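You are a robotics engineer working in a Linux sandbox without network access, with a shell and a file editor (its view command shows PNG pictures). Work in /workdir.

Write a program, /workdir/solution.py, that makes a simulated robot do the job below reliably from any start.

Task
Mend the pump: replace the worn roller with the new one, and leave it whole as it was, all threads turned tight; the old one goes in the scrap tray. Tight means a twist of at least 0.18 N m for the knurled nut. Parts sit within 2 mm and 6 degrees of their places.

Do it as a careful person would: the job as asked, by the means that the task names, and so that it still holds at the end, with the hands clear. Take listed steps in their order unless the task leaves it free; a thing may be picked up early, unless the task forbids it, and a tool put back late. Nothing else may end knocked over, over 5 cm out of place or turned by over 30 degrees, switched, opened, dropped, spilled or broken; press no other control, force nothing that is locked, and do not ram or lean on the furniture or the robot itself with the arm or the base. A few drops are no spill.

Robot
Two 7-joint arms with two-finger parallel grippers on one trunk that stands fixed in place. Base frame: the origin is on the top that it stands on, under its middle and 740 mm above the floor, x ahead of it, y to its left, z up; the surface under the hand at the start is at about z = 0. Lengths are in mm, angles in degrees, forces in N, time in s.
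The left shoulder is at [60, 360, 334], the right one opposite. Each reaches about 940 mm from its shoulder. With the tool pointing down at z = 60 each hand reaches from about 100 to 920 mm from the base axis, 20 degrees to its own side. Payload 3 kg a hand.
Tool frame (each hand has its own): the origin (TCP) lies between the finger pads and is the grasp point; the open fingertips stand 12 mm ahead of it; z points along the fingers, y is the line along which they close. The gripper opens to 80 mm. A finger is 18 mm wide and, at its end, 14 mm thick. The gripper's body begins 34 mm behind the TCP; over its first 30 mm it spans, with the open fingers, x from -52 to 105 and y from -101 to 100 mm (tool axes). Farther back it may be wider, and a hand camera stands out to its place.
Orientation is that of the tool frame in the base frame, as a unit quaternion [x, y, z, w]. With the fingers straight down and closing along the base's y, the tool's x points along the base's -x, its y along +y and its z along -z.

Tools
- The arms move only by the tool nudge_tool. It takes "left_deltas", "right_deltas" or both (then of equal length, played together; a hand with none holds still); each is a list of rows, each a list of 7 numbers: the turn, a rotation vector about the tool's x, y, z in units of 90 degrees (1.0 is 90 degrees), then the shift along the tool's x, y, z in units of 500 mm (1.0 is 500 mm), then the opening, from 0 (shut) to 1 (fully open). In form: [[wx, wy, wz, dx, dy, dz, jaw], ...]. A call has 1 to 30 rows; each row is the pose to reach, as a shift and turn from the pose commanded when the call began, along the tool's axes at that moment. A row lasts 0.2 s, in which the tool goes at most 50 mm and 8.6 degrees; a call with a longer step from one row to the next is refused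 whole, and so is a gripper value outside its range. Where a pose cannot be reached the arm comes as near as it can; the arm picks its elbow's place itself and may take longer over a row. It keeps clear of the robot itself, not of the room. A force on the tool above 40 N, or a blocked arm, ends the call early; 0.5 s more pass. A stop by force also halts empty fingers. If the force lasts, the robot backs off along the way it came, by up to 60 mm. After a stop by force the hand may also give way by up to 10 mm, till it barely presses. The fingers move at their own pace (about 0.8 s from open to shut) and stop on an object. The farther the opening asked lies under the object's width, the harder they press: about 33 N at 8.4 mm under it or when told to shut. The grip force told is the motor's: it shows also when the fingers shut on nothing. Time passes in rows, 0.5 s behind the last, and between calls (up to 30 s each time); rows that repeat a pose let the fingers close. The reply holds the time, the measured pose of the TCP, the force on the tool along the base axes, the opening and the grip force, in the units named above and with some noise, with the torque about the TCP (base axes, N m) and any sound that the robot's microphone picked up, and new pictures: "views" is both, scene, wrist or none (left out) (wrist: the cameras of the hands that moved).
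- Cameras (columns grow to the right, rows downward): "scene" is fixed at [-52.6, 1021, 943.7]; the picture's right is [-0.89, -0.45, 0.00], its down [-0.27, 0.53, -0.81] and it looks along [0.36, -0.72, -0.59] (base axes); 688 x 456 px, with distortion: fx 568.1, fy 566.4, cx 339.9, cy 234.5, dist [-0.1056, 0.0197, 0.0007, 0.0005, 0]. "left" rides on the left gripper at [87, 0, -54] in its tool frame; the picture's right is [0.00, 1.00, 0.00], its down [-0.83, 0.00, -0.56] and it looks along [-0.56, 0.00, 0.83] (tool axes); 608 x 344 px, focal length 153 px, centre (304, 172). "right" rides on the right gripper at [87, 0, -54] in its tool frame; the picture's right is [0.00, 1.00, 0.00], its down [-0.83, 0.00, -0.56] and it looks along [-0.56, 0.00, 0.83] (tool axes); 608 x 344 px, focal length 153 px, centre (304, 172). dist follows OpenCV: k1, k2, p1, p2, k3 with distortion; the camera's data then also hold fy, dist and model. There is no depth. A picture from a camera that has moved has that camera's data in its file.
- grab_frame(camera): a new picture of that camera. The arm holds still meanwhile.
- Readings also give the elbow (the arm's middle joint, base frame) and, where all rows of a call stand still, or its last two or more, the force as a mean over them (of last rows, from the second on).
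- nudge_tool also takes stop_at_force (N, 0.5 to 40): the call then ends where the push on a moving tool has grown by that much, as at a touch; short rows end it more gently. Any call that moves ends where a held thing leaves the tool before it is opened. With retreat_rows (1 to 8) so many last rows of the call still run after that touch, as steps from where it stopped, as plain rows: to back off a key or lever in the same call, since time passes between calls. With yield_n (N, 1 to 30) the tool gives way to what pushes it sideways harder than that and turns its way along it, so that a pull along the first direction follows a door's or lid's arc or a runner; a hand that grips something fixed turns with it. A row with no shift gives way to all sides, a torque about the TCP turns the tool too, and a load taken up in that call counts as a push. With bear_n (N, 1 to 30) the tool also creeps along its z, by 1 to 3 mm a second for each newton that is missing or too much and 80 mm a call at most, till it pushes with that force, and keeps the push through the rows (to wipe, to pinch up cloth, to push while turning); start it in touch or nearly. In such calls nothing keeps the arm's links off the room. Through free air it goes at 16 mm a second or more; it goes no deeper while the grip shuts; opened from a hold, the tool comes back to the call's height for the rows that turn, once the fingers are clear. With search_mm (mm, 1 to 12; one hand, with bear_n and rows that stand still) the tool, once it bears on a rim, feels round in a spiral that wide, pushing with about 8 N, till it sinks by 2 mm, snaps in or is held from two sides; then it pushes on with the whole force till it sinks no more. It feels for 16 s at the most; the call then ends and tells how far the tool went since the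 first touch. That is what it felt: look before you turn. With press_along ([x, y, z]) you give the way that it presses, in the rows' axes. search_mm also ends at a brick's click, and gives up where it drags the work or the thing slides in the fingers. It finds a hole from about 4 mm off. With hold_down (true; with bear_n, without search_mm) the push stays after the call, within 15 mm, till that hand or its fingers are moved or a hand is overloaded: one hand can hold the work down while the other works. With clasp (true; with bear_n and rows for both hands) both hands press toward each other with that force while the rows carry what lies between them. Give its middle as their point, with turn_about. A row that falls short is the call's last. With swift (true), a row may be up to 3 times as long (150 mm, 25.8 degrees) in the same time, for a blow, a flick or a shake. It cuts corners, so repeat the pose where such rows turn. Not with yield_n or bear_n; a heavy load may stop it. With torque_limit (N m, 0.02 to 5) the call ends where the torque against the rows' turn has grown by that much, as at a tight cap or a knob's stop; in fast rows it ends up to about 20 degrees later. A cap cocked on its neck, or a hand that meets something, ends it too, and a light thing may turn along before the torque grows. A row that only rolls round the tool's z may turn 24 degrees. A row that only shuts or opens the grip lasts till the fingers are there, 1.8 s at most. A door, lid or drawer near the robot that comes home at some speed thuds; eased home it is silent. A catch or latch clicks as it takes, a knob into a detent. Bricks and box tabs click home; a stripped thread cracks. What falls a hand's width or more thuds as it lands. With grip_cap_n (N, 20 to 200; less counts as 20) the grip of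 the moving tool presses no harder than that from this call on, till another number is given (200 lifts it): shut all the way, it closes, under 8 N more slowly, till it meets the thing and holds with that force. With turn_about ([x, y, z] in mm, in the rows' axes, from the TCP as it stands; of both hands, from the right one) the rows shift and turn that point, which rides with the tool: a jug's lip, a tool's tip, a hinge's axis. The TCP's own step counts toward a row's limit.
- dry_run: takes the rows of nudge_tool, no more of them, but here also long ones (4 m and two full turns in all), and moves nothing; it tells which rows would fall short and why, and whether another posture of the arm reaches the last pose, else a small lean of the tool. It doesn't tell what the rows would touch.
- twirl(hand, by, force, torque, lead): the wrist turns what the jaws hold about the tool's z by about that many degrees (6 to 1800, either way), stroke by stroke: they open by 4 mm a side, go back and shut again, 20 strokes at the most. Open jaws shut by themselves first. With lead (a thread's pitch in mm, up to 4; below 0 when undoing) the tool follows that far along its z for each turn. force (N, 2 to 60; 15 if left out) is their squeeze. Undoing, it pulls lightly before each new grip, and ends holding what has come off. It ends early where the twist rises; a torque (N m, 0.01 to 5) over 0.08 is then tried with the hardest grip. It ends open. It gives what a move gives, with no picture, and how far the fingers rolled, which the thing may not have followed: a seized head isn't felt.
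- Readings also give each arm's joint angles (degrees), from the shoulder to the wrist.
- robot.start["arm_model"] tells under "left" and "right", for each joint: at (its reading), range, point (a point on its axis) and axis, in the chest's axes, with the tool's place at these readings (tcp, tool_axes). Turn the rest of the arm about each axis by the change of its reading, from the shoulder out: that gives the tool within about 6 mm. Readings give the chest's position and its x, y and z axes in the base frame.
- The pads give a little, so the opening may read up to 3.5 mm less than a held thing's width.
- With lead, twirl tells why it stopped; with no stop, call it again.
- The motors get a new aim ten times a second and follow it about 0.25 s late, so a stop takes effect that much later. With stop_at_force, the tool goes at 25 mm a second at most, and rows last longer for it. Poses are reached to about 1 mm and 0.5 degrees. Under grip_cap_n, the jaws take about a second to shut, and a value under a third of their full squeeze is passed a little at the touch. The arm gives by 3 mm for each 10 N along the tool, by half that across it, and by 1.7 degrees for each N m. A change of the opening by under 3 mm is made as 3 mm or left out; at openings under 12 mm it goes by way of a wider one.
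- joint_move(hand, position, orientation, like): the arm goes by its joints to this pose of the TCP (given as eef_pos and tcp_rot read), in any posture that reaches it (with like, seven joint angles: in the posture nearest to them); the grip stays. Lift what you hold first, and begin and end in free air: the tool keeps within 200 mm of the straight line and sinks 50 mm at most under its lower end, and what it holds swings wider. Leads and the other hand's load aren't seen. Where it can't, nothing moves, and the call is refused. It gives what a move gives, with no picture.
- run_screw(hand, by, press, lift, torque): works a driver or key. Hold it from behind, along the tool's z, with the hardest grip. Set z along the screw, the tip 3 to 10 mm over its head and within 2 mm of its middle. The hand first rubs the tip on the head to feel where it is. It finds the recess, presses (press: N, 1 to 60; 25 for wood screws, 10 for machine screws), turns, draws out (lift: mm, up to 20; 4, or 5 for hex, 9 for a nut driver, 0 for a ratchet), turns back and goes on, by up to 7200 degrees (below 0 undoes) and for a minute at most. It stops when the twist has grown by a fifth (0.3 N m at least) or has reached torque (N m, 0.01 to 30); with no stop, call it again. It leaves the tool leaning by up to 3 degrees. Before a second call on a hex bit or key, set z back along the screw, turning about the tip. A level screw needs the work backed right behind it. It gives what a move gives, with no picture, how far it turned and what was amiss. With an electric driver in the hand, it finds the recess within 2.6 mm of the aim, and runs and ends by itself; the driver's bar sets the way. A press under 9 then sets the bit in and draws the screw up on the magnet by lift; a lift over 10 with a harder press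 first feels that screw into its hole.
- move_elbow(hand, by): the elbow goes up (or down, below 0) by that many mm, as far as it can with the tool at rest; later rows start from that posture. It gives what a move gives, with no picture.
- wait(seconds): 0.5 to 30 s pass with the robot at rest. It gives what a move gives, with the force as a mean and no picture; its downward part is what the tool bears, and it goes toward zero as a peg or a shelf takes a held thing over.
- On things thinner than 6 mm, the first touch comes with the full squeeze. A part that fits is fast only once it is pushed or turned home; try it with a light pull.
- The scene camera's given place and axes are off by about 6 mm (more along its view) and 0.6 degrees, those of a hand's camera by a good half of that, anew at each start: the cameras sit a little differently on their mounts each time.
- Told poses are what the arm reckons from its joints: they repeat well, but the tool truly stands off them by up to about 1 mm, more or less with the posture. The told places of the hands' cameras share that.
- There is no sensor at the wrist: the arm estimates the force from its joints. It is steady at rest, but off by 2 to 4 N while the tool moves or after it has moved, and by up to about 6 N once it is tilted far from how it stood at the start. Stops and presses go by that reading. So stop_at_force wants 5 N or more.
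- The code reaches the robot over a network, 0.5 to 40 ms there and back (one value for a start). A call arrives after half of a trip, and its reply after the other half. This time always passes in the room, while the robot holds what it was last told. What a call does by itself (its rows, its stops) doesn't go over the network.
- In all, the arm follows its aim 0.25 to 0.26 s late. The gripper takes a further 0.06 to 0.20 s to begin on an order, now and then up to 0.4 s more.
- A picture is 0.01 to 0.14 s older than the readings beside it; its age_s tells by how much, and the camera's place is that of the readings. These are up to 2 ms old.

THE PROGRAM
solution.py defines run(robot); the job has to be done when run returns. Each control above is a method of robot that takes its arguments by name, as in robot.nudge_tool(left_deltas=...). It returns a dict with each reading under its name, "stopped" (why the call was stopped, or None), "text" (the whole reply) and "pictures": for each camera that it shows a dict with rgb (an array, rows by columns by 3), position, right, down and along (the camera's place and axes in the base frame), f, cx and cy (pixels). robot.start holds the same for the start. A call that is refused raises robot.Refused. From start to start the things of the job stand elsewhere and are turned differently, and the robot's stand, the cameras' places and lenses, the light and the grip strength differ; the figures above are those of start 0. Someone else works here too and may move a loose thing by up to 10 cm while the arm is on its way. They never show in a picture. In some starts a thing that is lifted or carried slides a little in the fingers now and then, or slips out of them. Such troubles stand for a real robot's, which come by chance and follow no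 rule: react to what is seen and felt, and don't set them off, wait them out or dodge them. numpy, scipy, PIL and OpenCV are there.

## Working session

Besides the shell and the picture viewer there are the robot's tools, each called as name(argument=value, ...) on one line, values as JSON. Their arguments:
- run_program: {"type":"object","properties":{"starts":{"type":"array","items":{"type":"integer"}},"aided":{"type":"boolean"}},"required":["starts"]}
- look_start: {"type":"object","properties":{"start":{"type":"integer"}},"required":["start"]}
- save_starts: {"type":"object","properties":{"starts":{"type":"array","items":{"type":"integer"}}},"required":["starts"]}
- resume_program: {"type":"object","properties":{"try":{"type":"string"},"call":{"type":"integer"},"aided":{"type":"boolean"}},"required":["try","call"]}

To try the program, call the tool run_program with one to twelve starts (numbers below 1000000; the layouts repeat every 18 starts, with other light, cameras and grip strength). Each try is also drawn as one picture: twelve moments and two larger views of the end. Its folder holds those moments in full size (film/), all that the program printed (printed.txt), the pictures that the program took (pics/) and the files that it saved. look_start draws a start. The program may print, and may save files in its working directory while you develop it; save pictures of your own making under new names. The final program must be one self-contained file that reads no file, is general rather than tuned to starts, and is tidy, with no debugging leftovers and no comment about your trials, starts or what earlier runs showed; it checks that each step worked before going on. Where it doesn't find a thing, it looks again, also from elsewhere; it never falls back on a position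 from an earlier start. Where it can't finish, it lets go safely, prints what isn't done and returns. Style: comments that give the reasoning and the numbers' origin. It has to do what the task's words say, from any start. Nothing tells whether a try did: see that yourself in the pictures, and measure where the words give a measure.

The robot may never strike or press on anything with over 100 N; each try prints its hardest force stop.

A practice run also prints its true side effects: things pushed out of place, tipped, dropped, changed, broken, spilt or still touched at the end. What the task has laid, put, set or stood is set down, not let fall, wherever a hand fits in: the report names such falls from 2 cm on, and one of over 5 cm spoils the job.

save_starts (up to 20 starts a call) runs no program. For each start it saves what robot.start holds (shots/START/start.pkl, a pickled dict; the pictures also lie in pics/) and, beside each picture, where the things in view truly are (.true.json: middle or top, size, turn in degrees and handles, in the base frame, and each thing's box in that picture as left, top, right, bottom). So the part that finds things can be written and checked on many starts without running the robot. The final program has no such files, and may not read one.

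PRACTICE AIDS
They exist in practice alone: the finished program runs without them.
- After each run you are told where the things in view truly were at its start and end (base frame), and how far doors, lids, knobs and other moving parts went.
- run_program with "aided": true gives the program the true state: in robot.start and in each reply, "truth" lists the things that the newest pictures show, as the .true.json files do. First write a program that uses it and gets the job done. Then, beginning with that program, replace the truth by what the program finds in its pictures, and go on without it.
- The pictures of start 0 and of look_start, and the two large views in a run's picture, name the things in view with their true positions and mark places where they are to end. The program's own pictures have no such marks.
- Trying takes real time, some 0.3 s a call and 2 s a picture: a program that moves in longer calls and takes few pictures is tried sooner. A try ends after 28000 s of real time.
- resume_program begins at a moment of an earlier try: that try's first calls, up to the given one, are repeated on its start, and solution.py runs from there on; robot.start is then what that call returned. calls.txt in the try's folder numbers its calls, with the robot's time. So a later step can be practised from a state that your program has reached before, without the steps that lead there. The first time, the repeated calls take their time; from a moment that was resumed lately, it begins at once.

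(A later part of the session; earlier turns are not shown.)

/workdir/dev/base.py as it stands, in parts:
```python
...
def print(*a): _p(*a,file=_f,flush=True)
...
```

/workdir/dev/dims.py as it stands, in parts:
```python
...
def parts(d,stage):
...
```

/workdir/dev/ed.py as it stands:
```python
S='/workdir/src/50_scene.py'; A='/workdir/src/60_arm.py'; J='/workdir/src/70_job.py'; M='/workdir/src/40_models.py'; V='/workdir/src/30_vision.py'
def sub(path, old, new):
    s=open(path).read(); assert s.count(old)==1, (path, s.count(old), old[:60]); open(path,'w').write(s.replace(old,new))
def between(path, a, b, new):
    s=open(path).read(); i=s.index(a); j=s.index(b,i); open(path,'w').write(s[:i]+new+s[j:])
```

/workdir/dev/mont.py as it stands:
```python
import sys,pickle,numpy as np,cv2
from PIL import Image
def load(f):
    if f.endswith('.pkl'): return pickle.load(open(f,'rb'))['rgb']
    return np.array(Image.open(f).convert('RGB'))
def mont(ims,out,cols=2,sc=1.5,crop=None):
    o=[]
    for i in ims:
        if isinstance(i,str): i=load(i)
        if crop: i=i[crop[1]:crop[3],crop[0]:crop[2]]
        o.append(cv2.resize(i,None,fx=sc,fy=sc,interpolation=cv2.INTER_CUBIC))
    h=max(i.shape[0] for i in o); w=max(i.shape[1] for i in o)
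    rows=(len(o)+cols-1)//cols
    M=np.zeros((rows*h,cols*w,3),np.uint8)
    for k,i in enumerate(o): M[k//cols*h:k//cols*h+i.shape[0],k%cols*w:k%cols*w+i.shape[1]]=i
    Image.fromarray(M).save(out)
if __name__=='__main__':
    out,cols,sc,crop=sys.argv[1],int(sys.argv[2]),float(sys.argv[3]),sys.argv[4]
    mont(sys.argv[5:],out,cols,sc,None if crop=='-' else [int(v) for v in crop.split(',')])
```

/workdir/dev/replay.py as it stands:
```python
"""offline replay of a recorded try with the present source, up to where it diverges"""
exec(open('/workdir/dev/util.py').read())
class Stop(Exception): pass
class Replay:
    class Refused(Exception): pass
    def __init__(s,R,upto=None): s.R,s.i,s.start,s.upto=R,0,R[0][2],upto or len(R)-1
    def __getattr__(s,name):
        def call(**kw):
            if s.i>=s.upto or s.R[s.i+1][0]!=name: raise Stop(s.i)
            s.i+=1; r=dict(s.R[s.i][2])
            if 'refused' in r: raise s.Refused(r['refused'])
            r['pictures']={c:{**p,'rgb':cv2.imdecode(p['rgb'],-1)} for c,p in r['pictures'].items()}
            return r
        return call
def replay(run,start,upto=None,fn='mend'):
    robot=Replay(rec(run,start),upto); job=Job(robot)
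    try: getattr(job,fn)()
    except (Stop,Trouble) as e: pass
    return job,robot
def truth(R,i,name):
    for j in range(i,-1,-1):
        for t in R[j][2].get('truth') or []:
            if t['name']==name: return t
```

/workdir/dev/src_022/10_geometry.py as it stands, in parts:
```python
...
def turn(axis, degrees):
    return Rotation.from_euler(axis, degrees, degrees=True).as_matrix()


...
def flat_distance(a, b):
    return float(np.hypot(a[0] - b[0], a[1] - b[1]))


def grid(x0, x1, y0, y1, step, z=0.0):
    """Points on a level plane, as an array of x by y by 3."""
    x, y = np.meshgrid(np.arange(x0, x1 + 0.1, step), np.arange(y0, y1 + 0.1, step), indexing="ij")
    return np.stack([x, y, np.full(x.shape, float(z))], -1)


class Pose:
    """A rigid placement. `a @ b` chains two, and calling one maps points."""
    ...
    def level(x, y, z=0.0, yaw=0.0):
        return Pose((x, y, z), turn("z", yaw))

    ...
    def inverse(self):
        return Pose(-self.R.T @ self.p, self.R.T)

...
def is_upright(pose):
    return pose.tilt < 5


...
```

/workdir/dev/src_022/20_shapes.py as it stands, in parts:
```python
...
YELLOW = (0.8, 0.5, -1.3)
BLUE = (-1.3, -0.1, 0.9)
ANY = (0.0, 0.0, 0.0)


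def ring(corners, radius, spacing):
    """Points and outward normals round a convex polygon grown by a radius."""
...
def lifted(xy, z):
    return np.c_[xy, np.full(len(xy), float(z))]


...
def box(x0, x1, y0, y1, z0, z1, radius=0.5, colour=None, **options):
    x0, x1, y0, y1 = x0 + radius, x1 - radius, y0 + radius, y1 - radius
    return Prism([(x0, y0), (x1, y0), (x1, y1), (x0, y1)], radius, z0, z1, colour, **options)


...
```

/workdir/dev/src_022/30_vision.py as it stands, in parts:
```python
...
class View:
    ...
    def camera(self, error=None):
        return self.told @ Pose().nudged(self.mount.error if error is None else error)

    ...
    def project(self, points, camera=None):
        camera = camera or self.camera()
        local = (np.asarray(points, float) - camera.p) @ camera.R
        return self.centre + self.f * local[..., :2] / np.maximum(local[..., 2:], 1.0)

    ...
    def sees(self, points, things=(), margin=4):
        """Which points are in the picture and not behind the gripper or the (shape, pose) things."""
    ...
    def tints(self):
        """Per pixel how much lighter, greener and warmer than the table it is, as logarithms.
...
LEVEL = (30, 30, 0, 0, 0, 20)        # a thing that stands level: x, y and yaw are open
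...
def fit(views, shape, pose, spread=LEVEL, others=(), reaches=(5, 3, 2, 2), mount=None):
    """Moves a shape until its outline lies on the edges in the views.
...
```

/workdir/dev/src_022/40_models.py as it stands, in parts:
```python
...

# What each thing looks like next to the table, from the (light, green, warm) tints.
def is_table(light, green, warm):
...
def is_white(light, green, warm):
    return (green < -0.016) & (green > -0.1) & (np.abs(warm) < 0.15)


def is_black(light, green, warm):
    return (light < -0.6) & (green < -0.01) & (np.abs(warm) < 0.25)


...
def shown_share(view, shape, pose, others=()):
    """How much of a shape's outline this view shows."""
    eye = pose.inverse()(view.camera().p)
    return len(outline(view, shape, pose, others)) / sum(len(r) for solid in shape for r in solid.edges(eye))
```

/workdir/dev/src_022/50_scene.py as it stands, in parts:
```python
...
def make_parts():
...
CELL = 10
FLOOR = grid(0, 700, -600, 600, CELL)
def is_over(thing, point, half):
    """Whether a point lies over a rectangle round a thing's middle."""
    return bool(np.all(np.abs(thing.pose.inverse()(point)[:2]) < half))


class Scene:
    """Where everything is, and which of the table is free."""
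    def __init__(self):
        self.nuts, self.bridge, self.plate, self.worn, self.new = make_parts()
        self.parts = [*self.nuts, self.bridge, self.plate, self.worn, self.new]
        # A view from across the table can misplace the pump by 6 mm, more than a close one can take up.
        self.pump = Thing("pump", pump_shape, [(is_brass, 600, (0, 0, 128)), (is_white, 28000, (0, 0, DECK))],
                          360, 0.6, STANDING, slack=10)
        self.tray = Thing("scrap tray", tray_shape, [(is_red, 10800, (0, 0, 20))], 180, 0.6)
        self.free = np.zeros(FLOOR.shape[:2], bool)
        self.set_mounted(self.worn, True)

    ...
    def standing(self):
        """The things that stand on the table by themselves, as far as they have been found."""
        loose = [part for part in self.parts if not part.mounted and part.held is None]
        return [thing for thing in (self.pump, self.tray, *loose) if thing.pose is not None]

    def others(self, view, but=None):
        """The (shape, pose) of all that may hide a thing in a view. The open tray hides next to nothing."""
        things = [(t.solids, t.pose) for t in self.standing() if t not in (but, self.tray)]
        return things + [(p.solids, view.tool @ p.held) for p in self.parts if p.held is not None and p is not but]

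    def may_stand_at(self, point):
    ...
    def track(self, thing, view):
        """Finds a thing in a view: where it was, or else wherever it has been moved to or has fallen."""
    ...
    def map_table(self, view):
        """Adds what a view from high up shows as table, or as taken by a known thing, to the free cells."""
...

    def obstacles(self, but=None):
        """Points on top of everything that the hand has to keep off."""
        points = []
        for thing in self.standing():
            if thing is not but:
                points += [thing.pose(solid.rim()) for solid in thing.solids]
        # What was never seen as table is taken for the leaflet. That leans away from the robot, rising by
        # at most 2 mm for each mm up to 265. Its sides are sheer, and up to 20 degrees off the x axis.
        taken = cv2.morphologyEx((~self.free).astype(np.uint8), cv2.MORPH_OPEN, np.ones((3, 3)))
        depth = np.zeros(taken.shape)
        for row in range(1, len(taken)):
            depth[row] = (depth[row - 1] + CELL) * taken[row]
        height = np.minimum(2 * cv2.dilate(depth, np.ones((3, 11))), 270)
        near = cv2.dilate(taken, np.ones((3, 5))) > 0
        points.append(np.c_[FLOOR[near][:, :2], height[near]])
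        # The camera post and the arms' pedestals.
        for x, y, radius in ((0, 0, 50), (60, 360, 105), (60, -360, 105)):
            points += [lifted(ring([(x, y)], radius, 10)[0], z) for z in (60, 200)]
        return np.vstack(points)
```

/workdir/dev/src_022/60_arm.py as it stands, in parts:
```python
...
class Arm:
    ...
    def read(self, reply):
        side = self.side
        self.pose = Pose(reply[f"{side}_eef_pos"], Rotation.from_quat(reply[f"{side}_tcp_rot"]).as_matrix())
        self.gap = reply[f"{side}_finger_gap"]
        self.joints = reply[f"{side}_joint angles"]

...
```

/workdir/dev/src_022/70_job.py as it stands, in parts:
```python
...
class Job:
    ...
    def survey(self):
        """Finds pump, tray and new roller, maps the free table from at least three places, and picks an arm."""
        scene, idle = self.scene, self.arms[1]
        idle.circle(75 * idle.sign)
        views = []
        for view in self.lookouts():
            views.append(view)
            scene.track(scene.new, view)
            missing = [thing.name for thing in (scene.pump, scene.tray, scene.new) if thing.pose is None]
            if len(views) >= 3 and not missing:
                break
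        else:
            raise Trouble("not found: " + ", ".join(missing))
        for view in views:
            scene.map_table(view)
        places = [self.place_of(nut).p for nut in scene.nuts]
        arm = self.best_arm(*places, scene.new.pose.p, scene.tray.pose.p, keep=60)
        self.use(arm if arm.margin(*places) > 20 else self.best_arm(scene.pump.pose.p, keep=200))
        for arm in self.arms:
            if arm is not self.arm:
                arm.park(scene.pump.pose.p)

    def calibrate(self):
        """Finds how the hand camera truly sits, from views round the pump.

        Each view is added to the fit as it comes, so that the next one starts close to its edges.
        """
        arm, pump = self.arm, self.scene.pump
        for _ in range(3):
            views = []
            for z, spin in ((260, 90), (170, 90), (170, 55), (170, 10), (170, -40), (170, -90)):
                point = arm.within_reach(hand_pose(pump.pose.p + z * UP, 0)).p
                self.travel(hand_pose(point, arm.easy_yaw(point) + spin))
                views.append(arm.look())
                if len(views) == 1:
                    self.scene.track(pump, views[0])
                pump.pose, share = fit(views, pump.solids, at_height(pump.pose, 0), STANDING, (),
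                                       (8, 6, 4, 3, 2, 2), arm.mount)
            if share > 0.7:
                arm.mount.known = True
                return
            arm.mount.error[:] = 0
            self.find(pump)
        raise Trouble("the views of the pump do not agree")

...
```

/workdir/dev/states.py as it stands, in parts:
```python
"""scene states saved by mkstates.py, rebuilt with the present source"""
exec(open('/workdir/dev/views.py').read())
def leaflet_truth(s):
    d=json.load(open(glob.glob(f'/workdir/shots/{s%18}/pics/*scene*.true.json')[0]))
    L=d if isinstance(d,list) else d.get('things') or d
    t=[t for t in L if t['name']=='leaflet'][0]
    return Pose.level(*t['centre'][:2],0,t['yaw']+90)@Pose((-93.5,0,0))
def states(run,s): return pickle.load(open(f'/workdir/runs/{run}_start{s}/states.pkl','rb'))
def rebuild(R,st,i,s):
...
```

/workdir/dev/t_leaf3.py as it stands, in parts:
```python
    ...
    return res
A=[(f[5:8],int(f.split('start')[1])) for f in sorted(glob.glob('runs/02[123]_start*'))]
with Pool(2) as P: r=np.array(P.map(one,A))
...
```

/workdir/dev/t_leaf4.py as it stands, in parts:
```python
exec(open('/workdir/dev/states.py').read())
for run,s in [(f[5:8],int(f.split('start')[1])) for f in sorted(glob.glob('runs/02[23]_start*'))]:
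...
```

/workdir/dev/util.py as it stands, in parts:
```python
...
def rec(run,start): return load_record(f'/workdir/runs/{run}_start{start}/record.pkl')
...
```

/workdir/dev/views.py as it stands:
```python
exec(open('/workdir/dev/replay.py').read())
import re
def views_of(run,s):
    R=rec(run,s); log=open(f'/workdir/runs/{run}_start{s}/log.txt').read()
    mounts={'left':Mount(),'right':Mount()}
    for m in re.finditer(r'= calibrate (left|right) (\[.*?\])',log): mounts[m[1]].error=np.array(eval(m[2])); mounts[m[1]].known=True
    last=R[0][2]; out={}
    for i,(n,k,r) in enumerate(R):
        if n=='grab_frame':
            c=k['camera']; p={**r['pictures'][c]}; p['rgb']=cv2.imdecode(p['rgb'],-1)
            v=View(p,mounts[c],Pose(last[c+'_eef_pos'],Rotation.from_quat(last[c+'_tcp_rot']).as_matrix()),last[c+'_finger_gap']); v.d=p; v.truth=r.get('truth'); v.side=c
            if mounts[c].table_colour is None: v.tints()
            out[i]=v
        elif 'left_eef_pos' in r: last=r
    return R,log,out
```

```bash
cd /workdir && python3 - <<'E'
exec(open('dev/ed.py').read())
sub('/workdir/src/20_shapes.py','''BLUE = (-1.3, -0.1, 0.9)
''','''BLUE = (-1.3, -0.1, 0.9)
PALE = (2.0, -2.6, 1.2)
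''')
sub(M,'''# What each thing looks like''','''# The leaflet's card, with its foot along y and x up its face. It leans back by 27 degrees.
LEAFLET = [box(0, 297, -210, 210, -1, 0, colour=PALE, spacing=8)]
LEANING = Pose(R=turn("y", 27 - 90))


# What each thing looks like''')
sub(S,'''        self.free = np.zeros(FLOOR.shape[:2], bool)
''','''        self.leaflet = None
        self.free = np.zeros(FLOOR.shape[:2], bool)
''')
sub(S,'''        things = [(t.solids, t.pose) for t in self.standing() if t not in (but, self.tray)]
''','''        things = [(t.solids, t.pose) for t in self.standing() if t not in (but, self.tray)]
        things += [(LEAFLET, self.leaflet)] if self.leaflet else []
''')
sub(S,'''    def obstacles(self, but=None):''','''    def fit_leaflet(self, views, guesses):
        """Takes the best of the guessed poses, fitted to the views. Tells whether there was a good one."""
        fits = [fit(views, LEAFLET, pose, LEVEL, [(self.pump.solids, self.pump.pose)], (9, 7, 5, 3, 2, 2))
                for pose in guesses]
        pose, share = max(fits, key=lambda result: result[1])
        self.leaflet = pose if share > 0.45 else self.leaflet
        return share > 0.45

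    def leaflet_guesses(self):
        """For each turn, the place of its foot that has most mapped table before and beside it and none behind."""
        for yaw in range(-45, 46, 3):
            x, y, _ = np.moveaxis(Pose.level(0, 0, 0, -yaw)(grid(-260, 260, -260, 260, CELL)), 2, 0)
            under, around = ((x > -rim) & (x < 100) & (np.abs(y) < 210 + rim) for rim in (0, 40))
            score = cv2.filter2D(np.float32(self.free), -1, around - 2.0 * under, borderType=cv2.BORDER_REPLICATE)
            yield Pose.level(*FLOOR.reshape(-1, 3)[score.argmax()], yaw) @ LEANING

    def obstacles(self, but=None):''')
E
cat > dev/t_leaf5.py <<'E'
exec(open('/workdir/dev/replay.py').read())
exec(open('/workdir/dev/states.py').read().split("exec(open('/workdir/dev/views.py').read())")[1])
from multiprocessing import Pool
import time
def one(a):
    run,s=a
    views=[]; l0=Job.lookouts
    def lk(self):
        for v in l0(self): views.append(v); yield v
    Job.lookouts=lk; u0=Job.use
    def use(self,arm): raise Stop()
    Job.use=use
    job,robot=replay(run,s,None,'survey'); Job.lookouts=l0; Job.use=u0
    sc=job.scene; t0=time.time(); T=leaflet_truth(s); good=[];bad=[]
    for g in sc.leaflet_guesses():
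        po,sh=fit(views,LEAFLET,g,LEVEL,[(sc.pump.solids,sc.pump.pose)],(9,7,5,3,2,2))
        d=T.inverse()@po@LEANING.inverse()
        (good if abs(d.p[0])<12 and abs(d.p[1])<25 and abs(d.yaw)<3 else bad).append((round(sh,2),d.p[:2].round().tolist(),round(d.yaw,1)))
    return f'{s} n{len(good)} good {max(good,default=None)} bad {max(bad,default=None)} {time.time()-t0:.0f}s'
A=[(f[5:8],int(f.split('start')[1])) for f in sorted(glob.glob('runs/02[0123]_start*'))]
with Pool(2) as P:
    for r in P.imap(one,A): print(r)
E
export OMP_NUM_THREADS=1 OPENBLAS_NUM_THREADS=1; python3 dev/t_leaf5.py
```

```text
84 n11 good (0.88, [-5.0, -3.0], -0.2) bad (0.48, [175.0, -398.0], 45.6) 1s
85 n7 good (0.84, [-5.0, -1.0], 0.0) bad (0.36, [10.0, 5.0], -4.6) 1s
86 n10 good (0.88, [2.0, 10.0], -0.1) bad (0.48, [3.0, 84.0], -0.3) 1s
87 n7 good (0.84, [2.0, -2.0], -0.2) bad (0.56, [3.0, 152.0], -0.5) 1s
88 n9 good (0.81, [-5.0, -3.0], 0.2) bad (0.63, [253.0, 496.0], -41.9) 1s
89 n9 good (0.97, [-5.0, -2.0], 0.2) bad (0.3, [15.0, 1.0], -6.2) 1s
90 n8 good (0.9, [0.0, 1.0], 0.6) bad (0.43, [139.0, -321.0], 51.4) 1s
91 n8 good (0.85, [-4.0, -1.0], 0.7) bad (0.48, [158.0, 330.0], -54.3) 1s
92 n9 good (0.9, [-0.0, -5.0], 0.1) bad (0.32, [146.0, 311.0], -53.6) 2s
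93 n7 good (0.82, [-8.0, 0.0], -0.1) bad (0.77, [212.0, 329.0], -7.8) 1s
94 n8 good (0.92, [-2.0, -3.0], 0.1) bad (0.7, [-2.0, 112.0], 0.5) 1s
95 n7 good (0.95, [-8.0, 0.0], 0.7) bad (0.3, [14.0, 6.0], -6.8) 1s
100 n8 good (0.95, [-3.0, -5.0], 0.5) bad (0.46, [-4.0, 111.0], 0.4) 1s
101 n10 good (0.76, [2.0, 1.0], 0.1) bad (0.28, [13.0, 77.0], -13.5) 1s
102 n8 good (0.9, [1.0, 1.0], -0.1) bad (0.48, [190.0, -392.0], 46.2) 1s
103 n7 good (0.9, [-1.0, -0.0], 0.2) bad (0.38, [8.0, 5.0], -3.4) 1s
104 n8 good (0.95, [1.0, -7.0], -0.1) bad (0.51, [1.0, 53.0], -0.4) 1s
105 n7 good (0.88, [-5.0, 2.0], -0.1) bad (0.59, [-5.0, 97.0], -0.1) 1s
106 n9 good (0.85, [-3.0, -5.0], 0.9) bad (0.71, [254.0, 513.0], -40.9) 1s
107 n9 good (0.95, [-2.0, 5.0], 0.2) bad (0.31, [19.0, 8.0], -6.3) 1s
96 n8 good (0.9, [1.0, -4.0], 0.2) bad (0.43, [20.0, 152.0], -5.7) 1s
97 n8 good (0.92, [-1.0, -3.0], 0.6) bad (0.66, [-2.0, 77.0], 0.8) 1s
98 n7 good (0.91, [-3.0, 2.0], 0.1) bad (0.57, [-3.0, -110.0], -0.0) 1s
99 n9 good (0.9, [-2.0, -3.0], 0.6) bad (0.6, [-3.0, 111.0], 0.9) 1s
108 n8 good (0.88, [-1.0, -1.0], 0.2) bad (0.43, [131.0, -325.0], 50.8) 1s
109 n8 good (0.79, [-6.0, -11.0], 0.6) bad (0.54, [162.0, 323.0], -55.0) 1s
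110 n8 good (0.78, [-3.0, 2.0], 0.0) bad (0.31, [11.0, 80.0], -8.8) 1s
111 n6 good (0.97, [1.0, -2.0], -0.3) bad (0.73, [1.0, -115.0], -0.4) 1s
112 n8 good (0.9, [-6.0, 3.0], 0.4) bad (0.69, [-7.0, 117.0], 0.4) 1s
113 n8 good (0.88, [-0.0, -2.0], 0.8) bad (0.22, [18.0, 5.0], -8.6) 1s
114 n8 good (0.88, [0.0, -2.0], -0.2) bad (0.42, [84.0, 337.0], -30.9) 1s
115 n9 good (0.93, [-1.0, -3.0], 0.9) bad (0.6, [-3.0, 111.0], 1.0) 1s
116 n7 good (0.83, [-1.0, -0.0], 0.3) bad (0.55, [-0.0, -113.0], 0.4) 1s
117 n8 good (0.88, [1.0, 0.0], 0.5) bad (0.6, [0.0, 116.0], 0.5) 1s
118 n8 good (0.92, [0.0, -3.0], 0.6) bad (0.33, [29.0, 153.0], -9.1) 1s
119 n8 good (0.86, [-7.0, -4.0], -0.1) bad (0.24, [1.0, 46.0], -11.2) 1s
120 n6 good (0.84, [-3.0, -2.0], -0.3) bad (0.53, [235.0, -453.0], 45.9) 1s
121 n7 good (0.76, [-3.0, -0.0], 0.5) bad (0.3, [18.0, -10.0], 7.5) 1s
122 n7 good (0.85, [1.0, 3.0], -0.2) bad (0.45, [1.0, 63.0], -0.4) 1s
123 n7 good (0.81, [-2.0, -3.0], -0.5) bad (0.54, [-1.0, 129.0], -0.8) 1s
124 n8 good (0.8, [-7.0, -2.0], 0.8) bad (0.73, [245.0, 504.0], -41.0) 1s
125 n10 good (0.81, [-3.0, 2.0], -0.2) bad (0.27, [16.0, 6.0], -6.7) 1s
126 n8 good (0.91, [-0.0, 1.0], 0.4) bad (0.47, [139.0, -321.0], 51.2) 1s
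127 n9 good (0.87, [2.0, -4.0], 0.7) bad (0.51, [1.0, 59.0], 0.7) 1s
128 n8 good (0.84, [-2.0, -3.0], 0.4) bad (0.33, [11.0, 56.0], -6.8) 1s
129 n6 good (0.96, [4.0, -4.0], 0.1) bad (0.72, [4.0, -116.0], 0.2) 1s
130 n8 good (0.94, [-3.0, -5.0], 0.2) bad (0.66, [-4.0, 109.0], 0.3) 1s
131 n8 good (0.91, [2.0, -2.0], 0.4) bad (0.32, [129.0, -145.0], 37.5) 1s
```

```bash
cd /workdir && python3 - <<'E'
exec(open('dev/ed.py').read())
between(S,'    def fit_leaflet(self','    def obstacles(self','''    def find_leaflet(self, views):
        """Tries the leaflet, at each turn, where most table is mapped before and beside its foot and least behind."""
        results = []
        for yaw in range(-45, 46, 3):
            x, y, _ = np.moveaxis(Pose.level(0, 0, 0, -yaw)(grid(-260, 260, -260, 260, CELL)), 2, 0)
            under, around = ((x > -rim) & (x < 100) & (np.abs(y) < 210 + rim) for rim in (0, 40))
            score = cv2.filter2D(np.float32(self.free), -1, around - 2.0 * under, borderType=cv2.BORDER_REPLICATE)
            guess = Pose.level(*FLOOR.reshape(-1, 3)[score.argmax()], yaw) @ LEANING
            pose, share = self.fit_leaflet(views, guess, LEVEL)
            # The table's far edge fits its foot too, but no more of it.
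            results.append((pose, share * sum(shown_share(view, LEAFLET, pose) for view in views)))
        self.leaflet = max(results, key=lambda result: result[1])[0]

    def fit_leaflet(self, views, pose, spread):
        return fit(views, LEAFLET, pose, spread, [(self.pump.solids, self.pump.pose)], (9, 7, 5, 3, 2, 2))

''')
between(S,'        # What was never seen as table','        return np.vstack(points)','''        points.append(self.leaflet(grid(0, 300, -210, 210, 10).reshape(-1, 3)))
        # The wall, where the table was last seen; the camera post with its bracket; the arms' pedestals.
        far = FLOOR[self.free][:, 0].max() + CELL
        points.append(grid(far, far, -600, 600, CELL, 300).reshape(-1, 3))
        for x, y, radius, z in ((0, 0, 52, 60), (35, 0, 30, 100), (0, 0, 35, 300), (60, 360, 105, 200),
                                (60, -360, 105, 200)):
            points.append(lifted(ring([(x, y)], radius, 10)[0], z))
''')
sub(J,'''            scene.map_table(view)
        places''','''            scene.map_table(view)
        scene.find_leaflet(views)
        places''')
sub(J,'''                arm.mount.known = True
''','''                arm.mount.known = True
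                # It was found with the camera's error still in, which is worth up to 10 mm and a degree.
                self.scene.leaflet = self.scene.fit_leaflet(views, self.scene.leaflet, (5, 5, 0, 0, 0, 0.5))[0]
''')
E
cat > dev/t_leaf6.py <<'E'
exec(open('/workdir/dev/replay.py').read())
exec(open('/workdir/dev/states.py').read().split("exec(open('/workdir/dev/views.py').read())")[1])
from multiprocessing import Pool
def one(a):
    run,s=a; f0=Scene.find_leaflet; got=[]
    def f(self,v): f0(self,v); got.append(self.leaflet)
    Scene.find_leaflet=f
    job,robot=replay(run,s,None,'survey'); Scene.find_leaflet=f0; T=leaflet_truth(s); o=[]
    for po in got+[job.scene.leaflet]:
        d=T.inverse()@po@LEANING.inverse(); o+=[*d.p[:2],d.yaw]
    return [s,robot.i]+o
A=[(f[5:8],int(f.split('start')[1])) for f in sorted(glob.glob('runs/02[123]_start*'))]
with Pool(2) as P: r=np.array(P.map(one,A))
print(r[:,:2].astype(int).tolist()); r=r[:,2:]; print(r.mean(0),r.std(0),r.min(0),r.max(0),sep='\n')
E
export OMP_NUM_THREADS=1 OPENBLAS_NUM_THREADS=1; time python3 dev/t_leaf6.py
```

```text
[[100, 38], [101, 37], [102, 29], [103, 40], [104, 39], [105, 38], [106, 29], [107, 37], [96, 40], [97, 37], [98, 29], [99, 13], [108, 39], [109, 39], [110, 38], [111, 38], [112, 39], [113, 29], [114, 39], [115, 38], [116, 29], [117, 13], [118, 39], [119, 37], [120, 29], [121, 40], [122, 38], [123, 40], [124, 29], [125, 38], [126, 39], [127, 39], [128, 38], [129, 38], [130, 39], [131, 29]]
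[-1.39 -1.63  0.25  0.75  0.01  0.15]
[2.66 3.19 0.36 1.87 1.88 0.43]
[ -7.36 -11.26  -0.5   -3.08  -3.42  -0.67]
[4.31 4.78 0.91 6.68 4.89 0.87]
real	2m52.949s
user	5m21.984s
sys	0m3.045s
```

```bash
cd /workdir && cat > dev/t_phantom.py <<'E'
"""false sightings: searches for an extra, absent part in recorded views. true ones: forgets a loose part and searches it"""
exec(open('/workdir/dev/states.py').read())
from multiprocessing import Pool
def one(s):
    R=rec('022',s); st=states('022',s); out=[]
    ids=[i for i in st if i!='end' and st[i]['pump'] and st[i]['tray'] and (st[i]['known'] and st[i]['tool'][0][2]>160)][::3]
    ids+=sorted(i for i in st if i!='end')[1:3]
    last=max(i for i in st if i!='end')
    for i in ids:
        if not st[i]['pump'] or not st[i]['tray']: continue
        if not st[i]['known']: st[i]['free']=st[last]['free']
        job,v=rebuild(R,st,i,s); sc=job.scene
        if sc.new.pose is None: continue
        nuts,bridge,plate,worn,new=make_parts(); real=sc.new
        for ph in (nuts[0],bridge,plate,worn,new):
            ph.mounted,ph.fallen=False,True; sc.parts.append(ph)
            if ph is new: sc.new=ph
            f=sc.track(ph,v); sc.parts.pop(); sc.new=real
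            out.append(('fp',s,i,ph.name,f,(ph.pose.p,ph.pose.R) if f else None))
        for p in sc.standing()[2:]:
            po=p.pose
            if shown_share(v,p.solids,po,sc.others(v,p))<0.8 or fit([v],p.solids,po,p.spread,sc.others(v,p))[1]<p.trust: continue
            p.pose,p.fallen=None,True
            f=sc.track(p,v)
            out.append(('tp',s,i,p.name,bool(f and flat_distance(p.pose.p,po.p)<10),(round(np.linalg.norm(v.camera().p-po.p)),f and round(p.pose.tilt),f and round(flat_distance(p.pose.p,po.p)))))
            p.pose,p.fallen=po,False
    return out
with Pool(2) as P: r=sum(P.map(one,range(108,120)),[])
pickle.dump(r,open('/tmp/phantom.pkl','wb'))
for k in ('fp','tp'):
    for n in ('nut','bridge','plate','worn','new'):
        x=[e for e in r if e[0]==k and n in e[3]]; print(k,n,sum(e[4] for e in x),'of',len(x))
E
export OMP_NUM_THREADS=1 OPENBLAS_NUM_THREADS=1; time python3 dev/t_phantom.py
```

```text
fp nut 84 of 154
fp bridge 10 of 154
fp plate 19 of 154
fp worn 5 of 154
fp new 92 of 154
tp nut 8 of 9
tp bridge 25 of 26
tp plate 18 of 19
tp worn 35 of 41
tp new 49 of 51
real	5m49.727s
user	9m12.028s
sys	1m26.490s
```

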